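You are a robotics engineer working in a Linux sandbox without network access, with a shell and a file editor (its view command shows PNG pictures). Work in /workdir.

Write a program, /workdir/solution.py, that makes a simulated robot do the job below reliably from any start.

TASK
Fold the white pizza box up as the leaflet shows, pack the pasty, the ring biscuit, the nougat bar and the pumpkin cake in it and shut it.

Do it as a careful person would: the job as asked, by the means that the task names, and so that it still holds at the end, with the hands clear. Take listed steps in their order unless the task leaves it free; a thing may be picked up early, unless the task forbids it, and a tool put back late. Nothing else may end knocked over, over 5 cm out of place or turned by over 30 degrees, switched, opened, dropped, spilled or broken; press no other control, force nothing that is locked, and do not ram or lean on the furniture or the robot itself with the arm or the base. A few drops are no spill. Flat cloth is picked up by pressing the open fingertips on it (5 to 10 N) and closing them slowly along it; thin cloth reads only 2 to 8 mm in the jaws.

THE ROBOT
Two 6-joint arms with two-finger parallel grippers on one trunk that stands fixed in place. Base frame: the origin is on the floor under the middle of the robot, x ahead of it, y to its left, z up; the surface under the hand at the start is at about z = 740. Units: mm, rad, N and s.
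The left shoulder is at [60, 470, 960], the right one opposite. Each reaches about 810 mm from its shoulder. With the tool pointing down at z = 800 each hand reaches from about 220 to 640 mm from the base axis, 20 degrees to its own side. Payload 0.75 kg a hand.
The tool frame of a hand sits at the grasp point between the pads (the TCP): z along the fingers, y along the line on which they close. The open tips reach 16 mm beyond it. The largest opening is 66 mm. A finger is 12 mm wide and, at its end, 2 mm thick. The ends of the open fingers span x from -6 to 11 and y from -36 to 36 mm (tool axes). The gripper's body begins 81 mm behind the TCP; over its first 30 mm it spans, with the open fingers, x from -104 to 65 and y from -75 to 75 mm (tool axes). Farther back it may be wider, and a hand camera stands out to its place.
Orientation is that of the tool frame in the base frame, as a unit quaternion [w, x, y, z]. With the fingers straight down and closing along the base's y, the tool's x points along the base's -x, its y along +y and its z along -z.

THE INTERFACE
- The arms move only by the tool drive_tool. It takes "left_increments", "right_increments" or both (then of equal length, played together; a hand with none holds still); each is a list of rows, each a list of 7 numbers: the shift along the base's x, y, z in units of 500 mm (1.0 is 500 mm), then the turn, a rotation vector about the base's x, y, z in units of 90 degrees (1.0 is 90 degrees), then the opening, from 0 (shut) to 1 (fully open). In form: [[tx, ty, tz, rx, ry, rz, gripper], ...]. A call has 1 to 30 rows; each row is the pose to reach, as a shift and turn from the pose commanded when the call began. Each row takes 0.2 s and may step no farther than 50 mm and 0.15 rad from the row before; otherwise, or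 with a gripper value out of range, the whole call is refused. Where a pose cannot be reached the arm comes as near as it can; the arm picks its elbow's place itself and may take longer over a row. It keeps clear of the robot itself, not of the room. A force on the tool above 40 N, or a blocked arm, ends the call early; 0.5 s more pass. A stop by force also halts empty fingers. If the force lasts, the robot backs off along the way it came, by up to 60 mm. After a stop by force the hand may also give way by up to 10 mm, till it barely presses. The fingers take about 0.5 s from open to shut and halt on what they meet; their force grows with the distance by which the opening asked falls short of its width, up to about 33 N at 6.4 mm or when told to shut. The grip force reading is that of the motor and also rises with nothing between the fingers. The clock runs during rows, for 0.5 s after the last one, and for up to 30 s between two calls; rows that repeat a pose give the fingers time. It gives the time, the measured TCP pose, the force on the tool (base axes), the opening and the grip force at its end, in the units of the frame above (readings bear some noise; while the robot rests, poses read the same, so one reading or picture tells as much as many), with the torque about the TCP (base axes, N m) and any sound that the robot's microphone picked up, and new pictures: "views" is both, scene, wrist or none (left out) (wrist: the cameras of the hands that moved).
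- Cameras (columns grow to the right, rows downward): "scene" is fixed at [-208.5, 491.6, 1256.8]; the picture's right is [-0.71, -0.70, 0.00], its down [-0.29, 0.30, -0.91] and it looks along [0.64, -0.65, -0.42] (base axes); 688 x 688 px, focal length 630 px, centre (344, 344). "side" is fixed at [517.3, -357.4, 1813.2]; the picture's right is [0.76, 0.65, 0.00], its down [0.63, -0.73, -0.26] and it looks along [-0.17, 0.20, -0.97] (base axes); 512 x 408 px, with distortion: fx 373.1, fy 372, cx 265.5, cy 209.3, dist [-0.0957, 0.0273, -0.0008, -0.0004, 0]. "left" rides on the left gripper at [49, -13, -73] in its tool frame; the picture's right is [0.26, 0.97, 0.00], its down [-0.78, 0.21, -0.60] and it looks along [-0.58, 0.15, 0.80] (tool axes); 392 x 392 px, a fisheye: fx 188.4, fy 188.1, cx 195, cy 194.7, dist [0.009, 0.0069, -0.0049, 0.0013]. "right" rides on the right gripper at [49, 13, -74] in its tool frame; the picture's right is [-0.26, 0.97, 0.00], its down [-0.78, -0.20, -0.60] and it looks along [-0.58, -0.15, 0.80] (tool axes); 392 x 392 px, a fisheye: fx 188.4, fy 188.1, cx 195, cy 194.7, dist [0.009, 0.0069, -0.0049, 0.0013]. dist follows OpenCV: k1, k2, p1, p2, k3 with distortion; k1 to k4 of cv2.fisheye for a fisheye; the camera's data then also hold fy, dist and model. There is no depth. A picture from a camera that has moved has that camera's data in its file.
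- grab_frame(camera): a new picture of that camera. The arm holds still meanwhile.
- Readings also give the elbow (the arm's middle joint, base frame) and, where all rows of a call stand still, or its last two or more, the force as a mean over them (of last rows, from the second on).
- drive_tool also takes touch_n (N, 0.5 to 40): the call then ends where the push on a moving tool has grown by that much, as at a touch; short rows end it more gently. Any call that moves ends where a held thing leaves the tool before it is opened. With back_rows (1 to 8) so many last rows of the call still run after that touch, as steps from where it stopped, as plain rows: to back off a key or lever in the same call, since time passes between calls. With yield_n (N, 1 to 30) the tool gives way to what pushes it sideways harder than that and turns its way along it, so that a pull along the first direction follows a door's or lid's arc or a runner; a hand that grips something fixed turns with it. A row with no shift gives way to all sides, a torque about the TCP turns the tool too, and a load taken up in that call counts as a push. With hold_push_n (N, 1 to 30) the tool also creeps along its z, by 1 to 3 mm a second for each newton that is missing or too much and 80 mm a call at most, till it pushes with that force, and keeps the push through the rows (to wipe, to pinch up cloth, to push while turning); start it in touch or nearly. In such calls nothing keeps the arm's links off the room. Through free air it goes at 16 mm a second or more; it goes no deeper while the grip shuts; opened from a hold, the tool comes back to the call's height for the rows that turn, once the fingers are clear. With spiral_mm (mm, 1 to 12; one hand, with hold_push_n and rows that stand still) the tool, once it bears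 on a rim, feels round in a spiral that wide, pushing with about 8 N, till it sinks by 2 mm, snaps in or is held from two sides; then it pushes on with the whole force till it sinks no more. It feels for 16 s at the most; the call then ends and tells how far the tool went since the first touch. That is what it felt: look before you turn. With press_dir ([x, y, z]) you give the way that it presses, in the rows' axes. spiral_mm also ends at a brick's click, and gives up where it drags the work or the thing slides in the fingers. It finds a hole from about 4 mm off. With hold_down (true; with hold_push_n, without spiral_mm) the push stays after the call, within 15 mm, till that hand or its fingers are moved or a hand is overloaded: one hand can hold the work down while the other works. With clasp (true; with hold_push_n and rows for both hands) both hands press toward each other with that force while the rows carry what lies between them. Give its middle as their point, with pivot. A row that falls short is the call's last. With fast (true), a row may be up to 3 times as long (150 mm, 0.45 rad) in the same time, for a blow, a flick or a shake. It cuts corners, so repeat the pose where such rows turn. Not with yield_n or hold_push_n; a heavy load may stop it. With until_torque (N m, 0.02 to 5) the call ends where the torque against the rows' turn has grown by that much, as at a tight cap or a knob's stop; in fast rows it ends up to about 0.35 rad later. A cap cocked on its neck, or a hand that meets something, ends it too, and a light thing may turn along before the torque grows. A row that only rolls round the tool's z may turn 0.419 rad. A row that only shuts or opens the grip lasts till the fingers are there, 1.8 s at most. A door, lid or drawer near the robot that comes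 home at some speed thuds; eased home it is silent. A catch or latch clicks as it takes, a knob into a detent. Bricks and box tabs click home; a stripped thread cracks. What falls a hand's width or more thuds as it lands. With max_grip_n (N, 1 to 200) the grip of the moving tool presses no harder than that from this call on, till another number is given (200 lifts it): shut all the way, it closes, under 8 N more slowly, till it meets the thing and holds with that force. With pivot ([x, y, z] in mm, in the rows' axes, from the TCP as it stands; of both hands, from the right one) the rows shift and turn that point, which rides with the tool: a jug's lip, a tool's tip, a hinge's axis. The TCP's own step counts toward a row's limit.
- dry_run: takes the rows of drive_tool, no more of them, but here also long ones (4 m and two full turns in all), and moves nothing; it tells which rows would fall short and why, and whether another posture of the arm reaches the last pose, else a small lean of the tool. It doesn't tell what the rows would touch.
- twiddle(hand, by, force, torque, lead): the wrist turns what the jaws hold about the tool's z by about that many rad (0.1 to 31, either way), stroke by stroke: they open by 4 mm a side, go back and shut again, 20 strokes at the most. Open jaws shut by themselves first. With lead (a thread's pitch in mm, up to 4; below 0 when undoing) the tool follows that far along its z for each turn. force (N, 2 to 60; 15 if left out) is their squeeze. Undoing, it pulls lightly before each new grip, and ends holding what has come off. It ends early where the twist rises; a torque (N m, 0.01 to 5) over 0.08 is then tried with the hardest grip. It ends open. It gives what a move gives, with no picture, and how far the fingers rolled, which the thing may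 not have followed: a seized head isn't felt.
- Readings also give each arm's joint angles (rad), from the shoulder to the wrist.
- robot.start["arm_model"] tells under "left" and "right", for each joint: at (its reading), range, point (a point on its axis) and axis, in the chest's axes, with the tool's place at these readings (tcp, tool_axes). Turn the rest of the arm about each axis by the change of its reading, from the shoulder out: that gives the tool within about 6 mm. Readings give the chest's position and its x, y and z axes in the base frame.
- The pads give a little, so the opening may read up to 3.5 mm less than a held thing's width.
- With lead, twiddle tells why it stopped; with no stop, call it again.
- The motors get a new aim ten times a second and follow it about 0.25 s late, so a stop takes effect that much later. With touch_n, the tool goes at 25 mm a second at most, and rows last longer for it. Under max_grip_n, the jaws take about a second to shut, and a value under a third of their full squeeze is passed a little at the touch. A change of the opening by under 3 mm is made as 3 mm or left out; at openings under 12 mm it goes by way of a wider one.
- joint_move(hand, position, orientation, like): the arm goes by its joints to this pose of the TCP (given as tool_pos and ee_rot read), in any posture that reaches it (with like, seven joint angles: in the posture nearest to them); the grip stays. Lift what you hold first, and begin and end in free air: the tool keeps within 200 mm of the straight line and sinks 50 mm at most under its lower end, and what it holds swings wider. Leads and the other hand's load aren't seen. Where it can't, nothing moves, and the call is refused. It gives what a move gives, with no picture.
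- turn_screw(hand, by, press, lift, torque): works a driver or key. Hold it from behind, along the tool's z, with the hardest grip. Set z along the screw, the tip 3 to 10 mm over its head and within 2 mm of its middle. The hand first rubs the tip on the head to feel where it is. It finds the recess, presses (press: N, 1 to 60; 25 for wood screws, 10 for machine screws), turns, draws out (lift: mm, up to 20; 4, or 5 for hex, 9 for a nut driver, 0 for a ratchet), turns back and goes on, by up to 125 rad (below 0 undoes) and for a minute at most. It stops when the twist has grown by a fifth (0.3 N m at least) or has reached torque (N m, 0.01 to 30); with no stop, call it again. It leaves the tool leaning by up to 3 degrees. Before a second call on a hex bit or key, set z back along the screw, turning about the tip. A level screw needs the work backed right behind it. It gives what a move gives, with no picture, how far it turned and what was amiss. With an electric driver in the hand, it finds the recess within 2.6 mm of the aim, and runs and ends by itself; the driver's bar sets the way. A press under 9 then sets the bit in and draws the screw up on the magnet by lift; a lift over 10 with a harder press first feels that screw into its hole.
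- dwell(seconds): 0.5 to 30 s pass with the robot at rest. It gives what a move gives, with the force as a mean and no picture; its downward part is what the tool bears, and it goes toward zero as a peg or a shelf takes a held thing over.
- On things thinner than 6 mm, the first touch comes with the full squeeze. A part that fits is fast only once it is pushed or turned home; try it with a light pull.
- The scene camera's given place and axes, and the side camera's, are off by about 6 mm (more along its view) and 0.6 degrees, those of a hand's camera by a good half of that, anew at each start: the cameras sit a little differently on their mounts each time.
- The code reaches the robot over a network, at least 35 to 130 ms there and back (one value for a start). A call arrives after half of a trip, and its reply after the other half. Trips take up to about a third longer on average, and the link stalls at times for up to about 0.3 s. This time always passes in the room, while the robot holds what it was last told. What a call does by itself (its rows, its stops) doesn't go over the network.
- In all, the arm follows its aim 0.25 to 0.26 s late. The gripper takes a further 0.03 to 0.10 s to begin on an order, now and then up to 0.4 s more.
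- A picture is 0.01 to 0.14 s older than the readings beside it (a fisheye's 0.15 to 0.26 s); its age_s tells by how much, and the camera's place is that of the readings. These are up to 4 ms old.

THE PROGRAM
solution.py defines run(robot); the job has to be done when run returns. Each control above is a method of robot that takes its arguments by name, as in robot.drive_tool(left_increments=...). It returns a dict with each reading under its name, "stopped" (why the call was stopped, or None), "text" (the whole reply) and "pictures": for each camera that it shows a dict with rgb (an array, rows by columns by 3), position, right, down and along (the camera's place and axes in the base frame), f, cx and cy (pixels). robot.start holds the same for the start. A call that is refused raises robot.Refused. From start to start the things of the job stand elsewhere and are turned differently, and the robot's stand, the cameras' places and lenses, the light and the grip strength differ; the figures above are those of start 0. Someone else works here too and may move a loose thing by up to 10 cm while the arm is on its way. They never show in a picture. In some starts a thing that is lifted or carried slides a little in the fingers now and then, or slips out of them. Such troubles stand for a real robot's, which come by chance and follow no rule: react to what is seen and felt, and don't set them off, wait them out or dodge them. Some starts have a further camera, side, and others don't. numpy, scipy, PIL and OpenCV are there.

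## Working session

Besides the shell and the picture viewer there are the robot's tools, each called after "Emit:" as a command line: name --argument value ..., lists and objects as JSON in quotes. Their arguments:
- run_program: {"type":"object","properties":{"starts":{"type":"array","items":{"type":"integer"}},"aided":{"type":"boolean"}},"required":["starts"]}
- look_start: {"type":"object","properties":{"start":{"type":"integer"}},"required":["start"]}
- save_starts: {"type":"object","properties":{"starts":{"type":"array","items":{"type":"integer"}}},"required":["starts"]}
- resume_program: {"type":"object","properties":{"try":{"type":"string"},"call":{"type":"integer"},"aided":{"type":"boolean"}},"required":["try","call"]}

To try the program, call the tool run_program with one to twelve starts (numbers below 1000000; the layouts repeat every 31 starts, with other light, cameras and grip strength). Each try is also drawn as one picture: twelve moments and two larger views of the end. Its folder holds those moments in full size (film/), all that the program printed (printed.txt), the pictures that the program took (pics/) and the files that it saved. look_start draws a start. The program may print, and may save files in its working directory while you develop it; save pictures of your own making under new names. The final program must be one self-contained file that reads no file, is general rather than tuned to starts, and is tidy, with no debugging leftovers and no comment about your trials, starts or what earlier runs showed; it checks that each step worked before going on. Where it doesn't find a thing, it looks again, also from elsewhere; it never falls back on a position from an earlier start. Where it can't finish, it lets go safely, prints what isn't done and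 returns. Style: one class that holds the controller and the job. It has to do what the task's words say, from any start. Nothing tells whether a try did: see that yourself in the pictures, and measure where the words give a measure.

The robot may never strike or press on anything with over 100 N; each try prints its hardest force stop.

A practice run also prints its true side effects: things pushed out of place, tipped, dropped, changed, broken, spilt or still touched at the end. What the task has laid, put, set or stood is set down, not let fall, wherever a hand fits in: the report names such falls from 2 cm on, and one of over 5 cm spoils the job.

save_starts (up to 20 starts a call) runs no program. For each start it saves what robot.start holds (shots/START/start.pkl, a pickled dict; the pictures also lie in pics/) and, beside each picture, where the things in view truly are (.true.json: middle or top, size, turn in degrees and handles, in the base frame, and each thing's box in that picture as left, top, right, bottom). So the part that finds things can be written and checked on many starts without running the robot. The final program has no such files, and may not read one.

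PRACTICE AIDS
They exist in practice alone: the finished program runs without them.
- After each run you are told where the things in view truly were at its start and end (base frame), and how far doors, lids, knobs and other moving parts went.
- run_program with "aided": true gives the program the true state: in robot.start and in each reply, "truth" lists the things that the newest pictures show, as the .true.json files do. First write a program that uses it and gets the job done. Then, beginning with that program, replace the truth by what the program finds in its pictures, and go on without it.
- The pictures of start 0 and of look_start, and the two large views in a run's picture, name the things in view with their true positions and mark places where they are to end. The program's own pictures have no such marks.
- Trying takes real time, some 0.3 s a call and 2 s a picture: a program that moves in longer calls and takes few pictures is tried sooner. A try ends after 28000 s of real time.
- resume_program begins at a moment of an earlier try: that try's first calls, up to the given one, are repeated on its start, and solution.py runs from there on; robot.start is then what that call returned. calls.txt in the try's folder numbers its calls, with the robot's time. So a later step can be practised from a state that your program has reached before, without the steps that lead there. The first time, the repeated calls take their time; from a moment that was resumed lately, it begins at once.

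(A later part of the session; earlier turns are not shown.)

```bash
cd /workdir; cat dev/p_job.py
```

```text
    # ------------------------------------------------------------ working at a crease

    def land(self, hand, at, opening, force, high=75):
        """Sets a fingertip down and presses it on; at(height) gives the poses."""
        self.travel(hand, at(high), opening)
        self.line(hand, at(7), opening, step=18, learn=True)
        self.settle(hand, at(6))
        self.follow(hand, [at(z) for z in (3, 0, -1.5, -1.5, 0, 0)], press=np.array([0, 0, 0, 0, 0.6, 1]) * force)

    def leave(self, hand, at, high=75):
        self.follow(hand, [at(2), at(4), at(6)] + between(at(6), at(high), 25, 0.1))
        if hand in self.unsure:
            self.synchronise(hand)

    def work(self, at, way, force=PRESS, grip=15, pace=1.0):
        """Takes the right hand through (lean, opening) pairs with one fingertip pressed on; at gives the poses."""
        steps = [way[0]] * 3
        for a, b in zip(way, way[1:]):
            n = int(np.abs(np.subtract(a, b)).max() / 4.5 / pace) + 1
            steps += list(np.linspace(a, b, n + 1)[1:])
        path = [at(*step) for step in steps[1:] + steps[-1:]]
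        self.follow('right', path, [step[1] for step in steps], press=force, max_grip_n=grip)

    def on_box(self, poses, *fixed, **options):
        """The function poses, with its first arguments fixed and its results taken from the box to the base frame."""
        return lambda *rest: self.box @ poses(*fixed, *rest, **options)

    def stroke(self, name, at, length, inside, squeeze, peak):
        """Pinches a low panel's edge against the pressed fingertip and rolls the hand, which bends the crease."""
        hand, first, rest = 'right', -1.9, rad(max(self.angles[name], 0))
        flat = rest < rad(4)
        height, out = length * np.sin(rest), length * np.cos(rest)
        width = inside + out + height * np.tan(rad(first - 6))
        self.follow(hand, [at(first, width)] * 6, [width - (7 if flat else 3)] * 6, press=PRESS, onward=True,
                    max_grip_n=10 if flat else squeeze)
        self.tell(f'close {width:.1f}', hand, name)
        gap = max(self.gap(hand), width - (4 if flat else 1))
        inside = max(inside + gap + 0.7 - width, 2)
        ahead = 0 if flat else np.arctan2(height, inside + out) - rad(first)

        def span(lean):
            a = ahead + rad(lean)
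            return (inside * np.cos(a) + np.sqrt(length**2 - (inside * np.sin(a)) ** 2)) * np.cos(ahead)

        top = min(48, deg(np.arctan2(length * np.sin(rad(peak)), inside + length * np.cos(rad(peak))) - ahead) - 6)
        parts = [(np.linspace(first, top, 17)[1:], squeeze)]
        if flat:
            parts = [(first + np.cumsum([0.4, 0.4, 0.5, 0.5, 0.7, 0.9, 1.1, 1.3, 1.5, 1.5, 1.5, 1.7, 2]), 10),
                     (np.arange(14, 49, 2.0), squeeze)]
        for leans, grip in parts:
            widths = gap + span(leans) - span(first)
            self.follow(hand, [at(*step) for step in zip(leans, widths)], [widths[-1] - (6 if flat else 4)] * len(leans),
                        press=PRESS, onward=True, max_grip_n=grip)
            self.tell(f'roll {leans[-1]:.0f} {widths[-1]:.1f}', hand, name)
            if self.gap(hand) < widths[-1] - 4.5:
                break
        self.work(at, [(leans[-1], self.gap(hand)), (max(leans[-1] - 14, 0), min(self.gap(hand) + 9, OPEN)), (-1, OPEN)],
                  EASY)
        self.expect(name, deg(rest) + 15, 18)

    def sweep(self, name, at, length, inside, peak, hold):
        """Closes the outer finger under a half-raised panel and leans over with it, up to an angle."""
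        way = [(-1, OPEN)]
        for angle in np.linspace(self.angles[name], peak, 8):
            lean = np.interp(angle, [64, 103, 145, 172], [-1, 38, 38, 20])
            way.append((lean, min(pushing_gap(length, inside, angle, lean), OPEN)))
        self.work(at, way, grip=10)
        if hold:
            self.call('dwell', seconds=hold)
        self.tell(f'swept {way[-1][1]:.1f}', 'right', name)
        self.work(at, [way[-1], (np.interp(peak, [72, 111], [-1, 34]), min(way[-1][1] + 18, OPEN)), (-1, OPEN)], EASY)
        self.expect(name, max(self.angles[name], springback(peak)), 15)

    def fold(self, name, length, peak, least, hold=0, squeeze=5):
        """Bends a panel up from the table and on to a peak angle, till it springs back to no less than least."""
        before, focus, swept = -90, apply(crease(name), [-45, 0, 0])[:2], False
        for _ in range(12):
            turn = self.make_room(focus, right=folding(name, length))
            rest = self.angles.setdefault(name, 0.0)
            if rest > least - swept:
                return
            peak += swept * min(1.5 * (least + 1 - rest), 4)
            squeeze, before = squeeze + (rest < before + 5), rest
            inside = min(62 - length * np.cos(rad(rest)), length - 2, 45)
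            swept = rest >= 34 and (peak <= 115 + inside or inside > length - 7)
            at = self.on_box(straddling, name, inside, turn)
            slant, high = 0.3 * (name == 'front wall' and rest < 10), 100 if name == 'front wall' else 75
            self.land('right', partial(self.on_box(straddling, name, inside, turn, slant=slant), -1.9, OPEN), OPEN, PRESS, high)
            self.tell(f'down {inside:.1f} rest {rest:.0f}', 'right', name)
            if rest < 34:
                self.stroke(name, at, length, inside, squeeze, peak)
            else:
                self.sweep(name, at, length, inside, peak if swept else 115 + inside, hold * swept)
            self.leave('right', partial(at, -1, OPEN), high)
        raise Trouble(f'the {name} does not come up')

    def nudge(self, name):
        """Pushes a side wall upright again."""
        ways = {turn: [straddling(name, 32, turn, lean, 50) for lean in (-2, 16, 24, 32)] for turn in (1, -1)}
        at = self.on_box(straddling, name, 32, self.make_room((0, 0), right=ways))
        self.land('right', partial(at, -1, OPEN), OPEN, PRESS)
        self.sweep(name, at, WALL, 32, 97, 2)
        self.leave('right', partial(at, -1, OPEN))
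        self.expect(name, 82, 8)

    def swing_ear(self, name, way):
        """Swings an ear in with one fingertip, turning about the other, which is pressed on the wall beside it."""
        ways = {turn: [at_ear(name, turn, *step) for step in way] for turn in (1, -1)}
        turn = self.make_room(apply(crease(name), [0, 0, 0])[:2] * [0.3, 0.8], right=ways)
        at, splay, high = self.on_box(at_ear, name, turn), -self.angles.get(name, 0) - 4, 75
        if splay > 0:
            wide, high = self.on_box(at_ear, name, turn, out=min(8 + 0.6 * splay, 30)), 7
            self.land('right', partial(wide, *way[0]), OPEN, PRESS)
            self.work(wide, [way[0], (-5, 8), way[0]], grip=20)
            self.follow('right', [wide(*way[0], z) for z in (2, 4, 7)])
        self.land('right', partial(at, *way[0]), way[0][1], PRESS, high)
        self.tell('ear down', 'right', 'front wall')
        for leg in zip(way, way[1:]):
            self.work(at, leg, grip=20, pace=0.8)
        self.call('dwell', seconds=4)
        self.tell('ear peak', 'right', 'front wall')
        self.work(at, [way[-1], (60, 12)], EASY, 20)
        self.leave('right', partial(at, 60, 12))
        self.expect(name, 87, 20)

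    def roll_over(self):
        """The right hand stands the front wall up, the left one hooks the inner wall down, the right one shuts it."""
        name = 'front wall'
        self.make_room((0, 50), right={0: [caging(32, -1, OPEN), caging(32, 45, 56), caging(4, 0, 6)]},
                       left={0: [hooking(-48, 84, OPEN), hooking(-48, 42, OPEN), hooking(-23, 14, 29)]})
        start = min(67 - 51.7 * np.cos(rad(self.angles[name])), 32)
        cage, hook = self.on_box(caging), self.on_box(hooking)

        def holding(lean, angle, inside=start):
            return lean, min(pushing_gap(51.7, inside, angle, lean), OPEN)

        self.land('right', lambda z: cage(start - np.clip(0.3 * (z - 8), 0, 10), -1, OPEN, z), OPEN, PRESS, high=100)
        self.tell('down', 'right', name)
        self.work(partial(cage, start), [(-1, OPEN), holding(0, 58), holding(8, 68), holding(22, 76), holding(35, 82),
                                         holding(45, 85)], 17, 10)
        self.tell('held', 'right', name)
        self.travel('left', hook(-30, 120, OPEN), OPEN, over=130)
        self.line('left', hook(-48, 84, OPEN), learn=True)
        self.settle('left', hook(-48, 80, OPEN))
        beyond, force = np.zeros(3), 0
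        for x, z, opening in ((-48, 64, 66), (-48, 52, 66), (-48, 45, 66), (-47, 39, 64), (-45, 33, 59), (-42, 28, 53),
                              (-37, 23, 45), (-30, 19, 37), (-25, 16, 31), (-23, 15, 29)):
            T = hook(x, z, opening)
            self.line('left', pose(p=beyond) @ T, opening, step=5, hold=1, press=force, onward=True, max_grip_n=20)
            lag = (self.tool('left') - T)[:3, 3]
            beyond[:2], force = np.clip(beyond - 0.5 * lag, -12, 12)[:2], np.clip(1.4 * (lag[2] - 2), 1, 17)
            self.tell(f'{x} {z} {force:.0f}', 'left', name)
        if lag[2] > 22:
            raise Trouble('the inner wall does not go down')
        steps = [(inside, *holding(45, 87, inside)) for inside in np.linspace(start, 36, 5)]
        self.follow('right', [cage(*step) for step in steps], [step[2] for step in steps], press=4, onward=True)
        self.work(partial(cage, 36), [holding(lean, 88, 36) for lean in (45, 30, 15, 0)], 10)
        self.tell('upright', 'right', name)
        steps = ((-27, 18, 40), (-30, 26, 46), (-28, 36, 52), (-24, 48, 54), (-18, 64, 54), (-8, 90, 54), (20, 140, 54))
        self.follow('left', [hook(*step) for step in steps], [step[2] for step in steps], onward=True)
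        self.park('left')
        self.tell('left away', 'right', name)
        for inside in (29, 23, 18, 14):
            self.line('right', cage(inside, 0, inside + 1.5), inside + 1.5, step=3, hold=1, press=4, onward=True,
                      max_grip_n=20)
            self.tell(f'a {inside}', 'right', name)
        self.click(cage)

    def click(self, cage):
        """Squeezes the doubled front wall and rocks it, until its tabs drop into their slots."""
        self.heard = ''
        for lean in (0, -3, -6, 0, 5, 10, 0, -6, 0, 5, 10, 0):
            gap = self.gap('right')
            T = cage(gap * np.cos(rad(lean)) - 2, lean, gap, max(-gap * np.sin(rad(lean)), 0))
            self.line('right', T, 0, step=3, hold=2, press=2, onward=True, max_grip_n=200)
            self.tell(f'r {lean}', 'right', 'front wall')
            if lean == 0 and 'click' in self.heard:
                break
        if 'click' not in self.heard:
            raise Trouble('the tabs of the inner wall did not click')
        self.line('right', cage(17, 0, 30, 1), 30, hold=2, onward=True)
        self.leave('right', partial(cage, 17, 0, 30))
        for name in PANELS:
            if name in ('front wall', 'wall top', 'inner wall') or 'side' in name or 'front ear' in name:
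                self.expect(name, 89, 3)

    def raise_back(self):
        """Lifts the lid by a wing, which bends the back wall up, while the left hand holds the box down."""
        self.make_room((0, -60), right={0: [holding_wing(0), holding_wing(85)]}, left={0: [holding_side()]})
        wing, side = self.on_box(holding_wing), self.on_box(holding_side)
        self.travel('right', wing(0, 55), 34)
        self.travel('left', side(60), 34, over=130)
        for hand, T, grip in (('left', side(), 20), ('right', wing(0), 18)):
            self.line(hand, T, 34, learn=True)
            self.settle(hand, T)
            self.line(hand, T, 0, hold=3, onward=True, max_grip_n=grip)
        self.follow('left', [side()] * 3, press=[4, 8, 12], onward=True)
        for angle in (10, 20, 32, 45, 60, 75, 85):
            self.line('right', wing(angle), onward=True, step=4)
            self.tell(f'{angle}', 'right', 'back wall')
        self.call('dwell', seconds=3)
        self.follow('right', [wing(angle) for angle in range(85, 49, -5)], onward=True)
        self.line('right', wing(50), 34, hold=2, onward=True)
        self.leave('right', partial(wing, 50), 60)
        self.follow('left', [side()] * 3, press=[8, 4, 0], onward=True)
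        self.line('left', side(), 34, hold=2, onward=True)
        self.leave('left', side, 60)
        self.park('left')
        self.expect('back wall', 26, 15)
        self.expect('lid', 10, 15)

    # ------------------------------------------------------------ packing

    def plan_grasp(self, name, food):
        """Poses, as upright as can be, in which the left hand takes a food and lays it in its place; or None."""
        length, width, _, _ = FOODS[name]
        for lean in (0, 10, -10, 16, -16, 21, -21, 26, -26, 30, -30):
            takes = [food @ planar(0, 0, a) @ holding_food(lean) for a in range(0, 360, 180 if length > width else 20)]
            takes, lays = ([T for T in poses if self.handy('left', [T, raised(T, 72)])]
                           for poses in (takes, [self.box @ T for T in laying(name, lean)]))
            if takes and lays:
                return min(product(takes, lays), key=lambda pair: self.strain('left', pair))
        return None

    def slide_tray(self, shift):
        """Slides the tray with the left fingertips pressed on a free spot near its middle."""
        self.park('right')
        tray, move = self.tray, planar(*shift, 0)
        spots = apply(tray, lifted(list(product(range(-120, 121, 10), range(-60, 61, 10))), 0))
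        for spot in sorted(spots, key=lambda spot: norm(spot - tray[:3, 3])):
            if any((np.abs(apply(inv(food), spot))[:2] < np.divide(FOODS[name][:2], 2) + 24).all()
                   for name, food in self.foods.items()):
                continue
            for turn in (1, -1):
                T = planar(*spot[:2], deg(np.arctan2(*(SHOULDER['left'] - spot)[1::-1])), TABLE) @ abreast(
                    0, 0, TRAY_FLOOR, 25, turn)
                if self.handy('left', [raised(T, 60), T, move @ T]):
                    self.land('left', partial(raised, T), 12, 10, 60)
                    self.follow('left', between(T, move @ T, 8, 1) + [move @ T], press=10)
                    self.leave('left', partial(raised, move @ T), 60)
                    self.tray, self.drawn = move @ tray, self.drawn + shift
                    self.foods = {name: move @ food for name, food in self.foods.items()}
                    self.say('tray', spot, shift, self.tray[:2, 3], self.truth['baking sheet']['centre'], self.truth['baking sheet']['yaw'])
                    return
        raise Trouble('the tray is out of reach')

    def draw_tray(self, angles=(0, 15, 30, 45, 60), least=30):
        """Draws the tray toward the left arm, turning off by the first of these angles that keeps it in the clear."""
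        way = max(((SHOULDER['left'] - food[:3, 3])[:2] for food in self.foods.values()), key=norm)
        rim = dense(apply(self.box, rectangle(2 * HALF_WIDTH, 2 * HALF_LENGTH)))
        for angle in angles:
            shift = rz(-rad(angle))[:2, :2] @ unit(way) * np.clip(norm(way) - 590, least, 130)
            if self.off_tray(rim - [*shift, 0]) > 8 and self.tray[0, 3] + shift[0] > self.edge + 90:
                break
        self.slide_tray(shift)

    def pack(self, name):
        """Moves a food from where it lies to its place in the box."""
        hand, width = 'left', FOODS[name][1]
        wide = min(width + 18, OPEN)
        for _ in range(3):
            plan = self.plan_grasp(name, self.find_food(name))
            if plan:
                break
            self.draw_tray()
        take, lay = plan
        self.travel(hand, raised(take, 50), wide)
        self.picture(hand)
        self.line(hand, raised(take, 22), learn=True)
        self.settle(hand, raised(take, 20))
        self.line(hand, take, step=8, learn=True)
        self.line(hand, take, 0, hold=6, onward=True, max_grip_n=SOFT_GRIP)
        self.food(f'{name} gripped')
        lay = raised(lay, (self.tool(hand) - take)[2, 3])
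        self.travel(hand, raised(lay, 70), over=92)
        self.picture(hand)
        self.food('over')
        self.line(hand, raised(lay, 8), step=12, learn=True)
        self.line(hand, raised(lay, -1), step=3, onward=True)
        self.line(hand, raised(lay, -1), self.gap(hand) + 8, hold=2, onward=True)
        self.follow(hand, [raised(lay, z) for z in (3, 10, 25, 45, 70)], onward=True)
        self.picture(hand)
        self.food('left')
        del self.foods[name]
        self.packed.add(name)

    def bring_near(self):
        """Brings the box within the left hand's reach; the tray may have to give way."""
        ways = {sign: [T for name, food in FOODS.items() for T in laying(name, sign * (30 if food[3][1] < 0 else 21))
                       if T[1, 2] < 0] for sign in (1, -1)}
        self.find_foods()
        self.locate((0, 0))
        if self.prospect({'left': ways}, 45) < 3:
            self.draw_tray((35, 50), 130)
        self.make_room((0, 0), 45, left=ways)
        self.park('right')

    def put_tray_back(self):
        """Takes the box out of the way and slides the tray to where it was."""
        if norm(self.drawn) > 20:
            present, self.tray = self.tray, planar(*-self.drawn, 0) @ self.tray
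            try:
                self.make_room((0, 0), right={0: [pose(DOWN, [0, 0, 100])]})
            finally:
                self.tray = present
        while norm(self.drawn) > 20:
            self.slide_tray(-self.drawn / np.ceil(norm(self.drawn) / 135))

    # ------------------------------------------------------------ shutting

    def shut(self):
        """The right hand swings the lid over; the left one stops the box from sliding and tucks the flap in."""
        way = [(250, 85), (225, 90), (205, 100), (185, 112), (165, 125), (140, 140), (115, 152), (95, 160), (75, 166),
               (62, 135), (48, 100), (34, 72), (24, 72), (14, 72), (6, 72), (0, 72)]
        ways = {turn: [behind_lid(turn, *step) for step in ((265, 170), (250, 85), (-43, 72))] for turn in (1, -1)}
        turn = self.make_room((0, 0), right=ways, left={0: [before_wall(4, 36, 40), on_flap(28, 55), on_flap(21, 107)]})
        behind, before, flap = self.on_box(behind_lid, turn), self.on_box(before_wall), self.on_box(on_flap)
        self.travel('right', behind(265, 170), OPEN, over=250)
        self.travel('left', before(16, 70, 40), 60)
        self.line('left', before(14, 40, 40))
        self.line('left', before(4, 36, 40), learn=True)
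        self.line('right', behind(*way[0]))
        self.follow('right', [behind(*step) for step in way[1:]], onward=True)
        self.line('right', behind(-43, 72), step=3, onward=True, hold=1)
        self.tell('swung', 'right', 'back wall')
        self.follow('left', [before(*step) for step in ((15, 45), (28, 70), (32, 100), (28, 130), (12, 145))]
                    + [flap(28, 55, 10)], [40] * 6, onward=True)
        self.settle('left', flap(28, 55, 10))
        self.follow('left', [flap(*step) for step in ((28, 58), (27, 65), (26, 72), (24.5, 80), (23, 88), (22, 96),
                                                      (21, 103), (21, 107))], onward=True)
        self.tell('bent', 'left', 'front wall')
        for gape in (18, 15, 12, 9):
            self.line('right', behind(-45, 52 + 46 * np.tan(rad(gape))), step=2, onward=True, hold=1)
            if gape > 9:
                self.line('left', flap(gape, 107, 3, 22), step=4, onward=True, hold=1)
            self.tell(f'{gape}', 'left', 'front wall')
        self.follow('left', [before(*step) for step in ((-7, 68), (0, 70), (10, 75), (25, 85))], onward=True)
        for lean, z, force in ((-38, 57, 2), (-30, 53, 5), (-30, 52, 10)):
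            self.line('right', behind(2 - OPEN * np.cos(rad(lean)), z, lean), step=3, onward=True, hold=2, press=force)
        self.tell('pressed', 'right', 'back wall')
        self.follow('right', [behind(-55 + 0.5 * z, 53 + z, -30) for z in (0, 2, 4, 7, 10, 20, 40, 60, 90, 120)], onward=True)
        self.park('left')
        for name in ('back wall', 'lid', 'lid flap'):
            self.expect(name, 90, 10)

    # ------------------------------------------------------------ the job

    def steps(self):
        """The steps of the job in their order, each with its name."""
        sides = sorted(('left side', 'right side'), key=lambda side: -self.prospect({'right': folding(side, WALL)}))
        for side in sides:
            yield f'folding the {side} up', partial(self.fold, side, WALL, 143, 80, 10)
        for ear in ('left front ear', 'left back ear', 'right back ear', 'right front ear'):
            yield f'folding the {ear} in', partial(self.swing_ear, ear, EAR_SWING)
        yield 'creasing the top of the front wall', partial(self.fold, 'wall top', 55.1, 155, 79, 5, 4)
        for side in sides:
            yield f'standing the {side} upright', partial(self.nudge, side)
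        yield 'folding the front wall up', partial(self.fold, 'front wall', 51.7, 81, 36, 3, 4)
        yield 'rolling the inner wall over', self.roll_over
        for ear in ('left back ear', 'right back ear'):
            yield f'pressing the {ear} in', partial(self.swing_ear, ear, EAR_PRESS)
        for wing in ('left lid wing', 'right lid wing'):
            yield f'folding the {wing} in', partial(self.fold, wing, 43.9, 168, 89, 4)
        yield 'folding the lid flap in', partial(self.fold, 'lid flap', 42, 125, 56)
        yield 'raising the back wall', self.raise_back
        yield 'bringing the box within reach', self.bring_near
        for name in sorted(self.foods, key=lambda name: norm(self.foods[name][:3, 3] - SHOULDER['left'])):
            yield f'packing the {name}', partial(self.pack, name)
        yield 'putting the tray back', self.put_tray_back
        yield 'shutting the lid', self.shut

    def attempt(self, step):
        """Does a step, beginning it again where it goes wrong."""
        for left in (2, 1, 0):
            try:
                return step()
            except Trouble as trouble:
                self.say('again', self.n, trouble)
                for hand in SIGN:
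                    self.escape(hand)
                if not left:
                    raise
```

```bash
cd /workdir; cat dev/har.py dev/o.sh dev/f.sh; cat dev/p_plan.py
```

```text
"""dev harness round packer.Packer"""
from packer import *
import packer,pickle,time,traceback,base
np.set_printoptions(precision=1,suppress=True,linewidth=200)
OUTF=None
def say(*a,brief=True):
    global OUTF
    if OUTF is None: OUTF=open('out.txt','w'),open('full.txt','w')
    for f in OUTF[not brief:]: print(*a,file=f,flush=True)
def detail(*a): say(*a,brief=False)
SHORT={'left side':'Ls','right side':'Rs','left front ear':'Lf','right front ear':'Rf','left back ear':'Lb','right back ear':'Rb','front wall':'F','wall top':'A','inner wall':'B','back wall':'K','lid':'L','left lid wing':'Lw','right lid wing':'Rw','lid flap':'P'}
def SHOW(n):
    for k,v in(('side',('Ls','Rs','Lf','Lb','Rf','Rb')),('ear',('Ls','Rs','Lf','Lb','Rf','Rb')),('top',('F','A','B')),('front wall',('F','A','B','Ls','Rs','Lf','Rf')),('inner',('F','A','B','Ls','Rs','Lf','Rf'))):
        if k in n: return v
    return ('K','L','P','Lw','Rw')
class Dev(Packer):
    show=();snap=True;heard=''
    def __init__(s,robot,state=None):
        Dev.last=s;s.truth={};s.n=0;s.log=[];s.states={}
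        if state:
            s.robot=robot;s.now={};s.unsure=set();s.__dict__.update(pickle.load(open(f'/workdir/runs/{state[0]}/states.pkl','rb'))[state[1]]);s.note(robot.start)
        else: super().__init__(robot)
    def note(s,r):
        super().note(r)
        for t in r.get('truth',[]): s.truth[t['name']]=t
        if 'truth' in r: s.fresh={t['name']:t for t in r['truth']}
    def call(s,control,**k):
        r=super().call(control,**k);s.n+=1
        if r.get('stopped'): say('STOP',s.n,r['stopped'][11:].split('(the read')[0].split(';')[0].replace('the force on the tool passed its limit','F').replace('the held thing left the tool','slip'))
        for l in r.get('text','').split('\n'):
            if 'short' in l or 'reach' in l or 'sound' in l or 'hear' in l or 'microphone' in l: say('TEXT',s.n,l.replace('out of reach, approached as far as the arm can','')[:130])
        return r
    def picture(s,name):
        p,c=super().picture(name)
        s.log.append(dict(name=name,p=p,cam=c,n=s.n,q={h:s.joints(h) for h in SIGN},tool={h:s.tool(h) for h in SIGN},gap={h:s.gap(h) for h in SIGN},truth=dict(s.truth),box=s.box,angles=dict(s.angles)));return p,c
    def mark(s,tag):
        s.states[s.n]=pickle.loads(pickle.dumps({k:v for k,v in s.__dict__.items() if k not in('robot','log','states','show')}));A=s.tangles();say('#',tag,s.n,f"t{s.now['t']:.0f}",*[f'{v}{A.get(k,0):.0f}' for k,v in SHORT.items() if v in s.show])
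    def tangles(s): return {n[16:]:t['now'] for n,t in s.truth.items() if 'now' in t}
    def tbox(s):
        F=getattr(s,'fresh',s.truth);W='white pizza box'
        if W not in F: return base.true_box(s.truth)
        b=F[W];a=rad((b['yaw'])%360-180);P=[[0,0]];Q=[b['centre'][:2]]
        for n,(par,pt,ax,_) in PANELS.items():
            t=F.get(W+' '+n)
            if t and (par=='base' or (abs(t['pivot'][2]-741)<.5 and n in('lid','lid flap','wall top','inner wall'))): P.append(pt);Q.append(t['pivot'][:2])
        P=np.array(P,float);Q=np.array(Q,float);p=P-P.mean(0);q=(Q-Q.mean(0))@rz(a)[:2,:2]
        a+=(p[:,0]*q[:,1]-p[:,1]*q[:,0]).sum()/((p*p).sum()+57**2)
        return pose(rz(a),[*(Q.mean(0)-rz(a)[:2,:2]@P.mean(0)),TABLE])
    def st(s,tag,hand='right',K=np.eye(4),flip=None):
        if 'white pizza box' not in s.truth: return detail(tag,s.gap(hand),s.now[hand+'_force'])
        b=s.tbox();A=s.tangles();T=inv(b@K)@s.tool(hand);g=s.gap(hand);a,c=sorted([apply(T,TIP+[0,k*g/2,0]) for k in(1,-1)],key=lambda p:p[0])
        detail(tag,a,c,'g',g,s.now[hand+'_grip_force'],'F',np.round(s.now[hand+'_force']),' '.join(f'{v}{A.get(k,0):.0f}'+'?'*('white pizza box '+k not in s.fresh) for k,v in SHORT.items() if v in s.show),'box',b[:2,3],round(heading(b)))
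    def say(s,*a): say(*a)
    def gauge(s):
        G=s.tbox()@inv(s.box)
        for k in SIGN: s.errors[k][6:12]=untwist(G@twist(s.errors[k][6:12]));s.aim[k]=s.tool(k)
        s.box=s.tbox();s.tray=G@s.tray;s.leaflet=G@s.leaflet;s.edge+=apply(G,[s.edge,-200,TABLE])[0]-s.edge
    def locate(s,focus=None):
        fresh=set()
        if focus is not None:
            s.park('left')
            for T in s.overviews(focus)[:2]:
                s.travel('right',T,OPEN);s.picture('right');s.log[-1].update(focus=focus,doubt=dict(s.doubt));fresh|=set(s.fresh)
            for e in s.log[-2:]: e.update(truth=dict(s.truth),fresh=fresh,tbox=s.tbox())
        s.box=s.tbox();s.angles.update({k:v for k,v in s.tangles().items() if ('white pizza box '+k in fresh or focus is None) and (abs(v)>.5 or k in s.angles)})
        s.doubt={k:3 for k in s.angles}
    def go(s,first='',last=None):
        on=not first
        for name,f in s.steps():
            on=on or first in name
            if on:
                s.show=SHOW(name);detail('==',name);s.attempt(f);s.mark(''.join(w[:3].title() for w in name.split() if w!='the'))
                if last and last in name: return
    def find_food(s,name):
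        s.cur=name;t=s.truth[name];s.foods[name]=planar(*t['centre'][:2],t['yaw'],t['foot_top_z'][0]);return s.foods[name]
    def find_foods(s):
        s.seek_tray([])
        for n in FOODS: s.find_food(n)
    def food(s,tag):
        t=s.truth[s.cur];T=s.tool('left');detail(tag,'tip',apply(T,TIP),'lean',round(deg(np.arccos(-T[2,2]))),'g',s.gap('left'),s.now['left_grip_force'],'F',np.round(s.now['left_force']),t['centre'],t['yaw'],t['tilt'],'?'*(s.cur not in s.fresh),'inbox',apply(inv(s.box),t['centre']))
    def tell(s,tag,hand,name): s.st(tag,hand,crease(name))
    def save(s): pickle.dump(s.log,open('log.pkl','wb'));pickle.dump(s.states,open('states.pkl','wb'))
def main(f):
    def run(robot):
        try: f(robot)
        except Trouble as e: say('TROUBLE',Dev.last.n,e,[f.name for f in traceback.extract_tb(e.__traceback__)][3:])
        except Exception: say(traceback.format_exc()[-600:])
        finally: Dev.last.save()
    return run
def adopt(robot,state):
    """a Dev from a state of the old framework (start 1, true gauge)"""
    import ctl
    c=Dev(robot,('036_start1',48));G=c.tbox0=base.true_box(pickle.load(open('/workdir/runs/036_start1/states.pkl','rb'))[48]['truth'])@inv(c.box)
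    d=pickle.load(open(f'/workdir/runs/{state[0]}/states.pkl','rb'))[state[1]]
    c.truth=d['truth'];c.now.update(d['r']);c.note(robot.start);c.n=d['n']
    for h in SIGN: c.errors[h][6:12]=untwist(G@twist(c.errors[h][6:12]))
    c.command['right']=d['cmd']['right'];c.opening['right']=d['g']['right'];c.aim['right']=c.tool('right');c.bias['right']=d['bias']['right']
    c.synchronise('left');c.box=c.tbox();return c
#!/bin/bash
# o.sh [n]: out.txt of the last n runs
for d in $(ls -d /workdir/runs/* | tail -${1:-1}); do basename $d; cat $d/out.txt | sed 's/  */ /g; s/\[ /[/g; s/\.0\b//g; s/\. / /g; s/\.\]/]/g; s/, / /g' | cut -c1-220; done
#!/bin/bash
# f.sh RUN pattern [n]: detail lines of a run from the step matching pattern
cat /workdir/runs/$1/full.txt | sed -n "/== .*$2/,\$p" | head -${3:-30} | sed 's/  */ /g; s/\[ /[/g; s/\.0\b//g; s/\. / /g; s/\.\]/]/g; s/, / /g' | cut -c1-200

    # ------------------------------------------------------------ finding room for the work

    def off_tray(self, points):
        """How far points (last but one axis) keep from the tray."""
        return (np.abs(apply(inv(self.tray), points)) - [TRAY[0] / 2, TRAY[1] / 2, 14]).max(-1).min(-1)

    def off_leaflet(self, points):
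        """How far points keep from the leaflet, which leans back."""
        x, y, z = np.moveaxis(apply(inv(self.leaflet), points), -1, 0)
        return np.maximum(0.45 * z - x, np.abs(y) - LEAFLET / 2).min(-1)

    def room_for_box(self, boxes, overhang):
        """The room that the box has at each of these places, if it may stand out over the table's edge so far."""
        rim = rim_points(np.eye(4), self.angles, RIM_PANEL, lifted(RIM_POINT, 1))[::7]
        points = apply_all(boxes, rim)
        bearing = apply_all(boxes, lifted([[-90, 90], [-90, -320]], 0))[..., 0].min(1) - self.edge + overhang
        platform = np.where(rim[:, 2] > 15, points[..., 0] - PLATFORM_FRONT - 18, np.inf).min(1)
        return np.minimum.reduce([self.off_tray(points) - 6, self.off_leaflet(points) - 6, bearing, platform])

    def room_for_hand(self, hand, boxes, poses):
        """The room and reach that a hand has for poses in the box's frame, at each of these places of the box."""
        outline = np.vstack([apply(T, hand_points(OPEN, 2)) for T in poses])
        points = apply_all(boxes, outline)
        tools = boxes[:, None] @ np.array(poses)
        wrists = tools[..., :3, 3] - HAND * tools[..., :3, 2] - SHOULDER[hand]
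        platform = np.where(points[..., 2] < PLATFORM_TOP + 22, points[..., 0] - PLATFORM_FRONT - 26, np.inf).min(1)
        bent = 150 * (wrist_bend(wrists, tools[..., :3, 2]).min(1) - 0.2)
        return np.minimum.reduce([self.off_leaflet(points) - 6, platform, 588 - norm(wrists, axis=2).max(1), bent])

    def handy(self, hand, poses):
        """Whether a hand has the reach and the room for poses in the base frame."""
        return np.isfinite(self.strain(hand, poses)) and self.room_for_hand(hand, np.eye(4)[None], poses)[0] > -6

    def best_way(self, hand, box, ways):
        """Of several lists of poses in the box's frame, the one that suits a hand best: its room and its key."""
        best = (-np.inf, -np.inf, None)
        for key, poses in ways.items():
            strain = self.strain(hand, [box @ T for T in poses])
            if np.isfinite(strain):
                room = self.room_for_hand(hand, box[None], poses)[0]
                best = max(best, (min(room, 12) - strain, room, key), key=lambda item: item[0])
        return best[1:]

    def room_here(self, work, overhang=0):
        """The room for some work, given as each hand's ways of doing it, with the box where it is."""
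        return min(self.room_for_box(self.box[None], overhang)[0] + 6,
                   *(self.best_way(hand, self.box, ways)[0] for hand, ways in work.items()))

    def better_place(self, work, overhang=0):
        """The room at a better place for some work, and the way and the grip that take the box there; or None."""
        walls = [name for name in ('front wall', 'left side', 'right side') if self.angles.get(name, 0) > 65]
        turns = [heading(self.box), *(range(-30, 31, 5) if walls else [])]
        places = np.array(list(product(range(270, 531, 10), range(-340, 21, 12), turns)))
        boxes = np.array([planar(*place, TABLE) for place in places])
        room = np.minimum.reduce([self.room_for_box(boxes, overhang)] + [
            np.max([self.room_for_hand(hand, boxes, poses) for poses in ways.values()], 0) for hand, ways in work.items()])
        worth = np.minimum(room, 14) - 0.05 * norm((places - HOME) * [1, 1, 4], axis=1)
        present, tightest = self.room_here(work, overhang), min(self.room_for_box(self.box[None], overhang)[0], 0) - 5
        pinches = {(name, turn): pinching(name, turn) for name in walls for turn in (1, -1)}
        drags = {(None, turn): straddling('front wall', 140, turn, 0, 60) for turn in (1, -1) if not self.packed}
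        for i in np.argsort(-worth)[:300]:
            way = [self.box] + between(self.box, boxes[i], 14, 0.04)
            if (room[i] < present + 3 or self.room_for_box(np.array(way), overhang).min() < tightest
                    or any(self.best_way(hand, boxes[i], ways)[1] is None for hand, ways in work.items())):
                continue
            moves = [inv(self.box) @ box for box in way[::3] + way[-1:]]
            for grips in (pinches, drags if places[i, 2] == turns[0] else {}):
                margin, grip = self.best_way('right', self.box, {key: [M @ T for M in moves] for key, T in grips.items()})
                if margin > -5:
                    return room[i], way, grip
        return None

    def prospect(self, work, overhang=0):
        """How promising some work is: by the room that can be made for it, then by the room that there is."""
        room = self.room_here(work, overhang)
        return min(max(room, (self.better_place(work, overhang) or [room])[0]), 8) + (room > 0)

    def make_room(self, focus, overhang=0, **work):
        """Finds the box and, if need be, slides it to where the hands can work. Returns the right hand's best way."""
        for count in range(4):
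            self.locate(focus)
            room = self.room_here(work, overhang)
            better = self.better_place(work, overhang) if room < -3 * count else None
            if better:
                self.say(f'move {self.box[:2, 3].round()} {heading(self.box):.0f} {better[1][-1][:2, 3]} {heading(better[1][-1]):.0f} {better[2][0]}')
                self.slide(better[1], *better[2])
            elif room > -12:
                return self.best_way('right', self.box, work['right'])[1] if 'right' in work else None
        raise Trouble('there is no room to work at the box')

    def slide(self, way, wall, turn):
        """Takes the box along a way: by a wall or, while it is flat, with the fingertips pressed on its base."""
        hand, start = 'right', self.box
        if wall:
            def at(box, z=0):
                return box @ pinching(wall, turn, z)

            wide = np.interp(self.angles[wall], [66, 86], [48, 28])
            self.travel(hand, at(start, 55), wide)
            self.line(hand, at(start), wide, learn=True)
            self.line(hand, at(start), 0, hold=3, onward=True, max_grip_n=16)
            self.follow(hand, [at(box) for box in way + way[-1:]])
            self.line(hand, at(way[-1]), wide, hold=2, onward=True)
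        else:
            def at(box, z=0):
                return box @ straddling('front wall', 140, turn, 0, 60, z)

            self.land(hand, partial(at, start), 60, 12)
            self.follow(hand, [at(box) for box in way + way[-1:]], press=12)
        self.box = way[-1]
        self.leave(hand, partial(at, self.box), 55)
```

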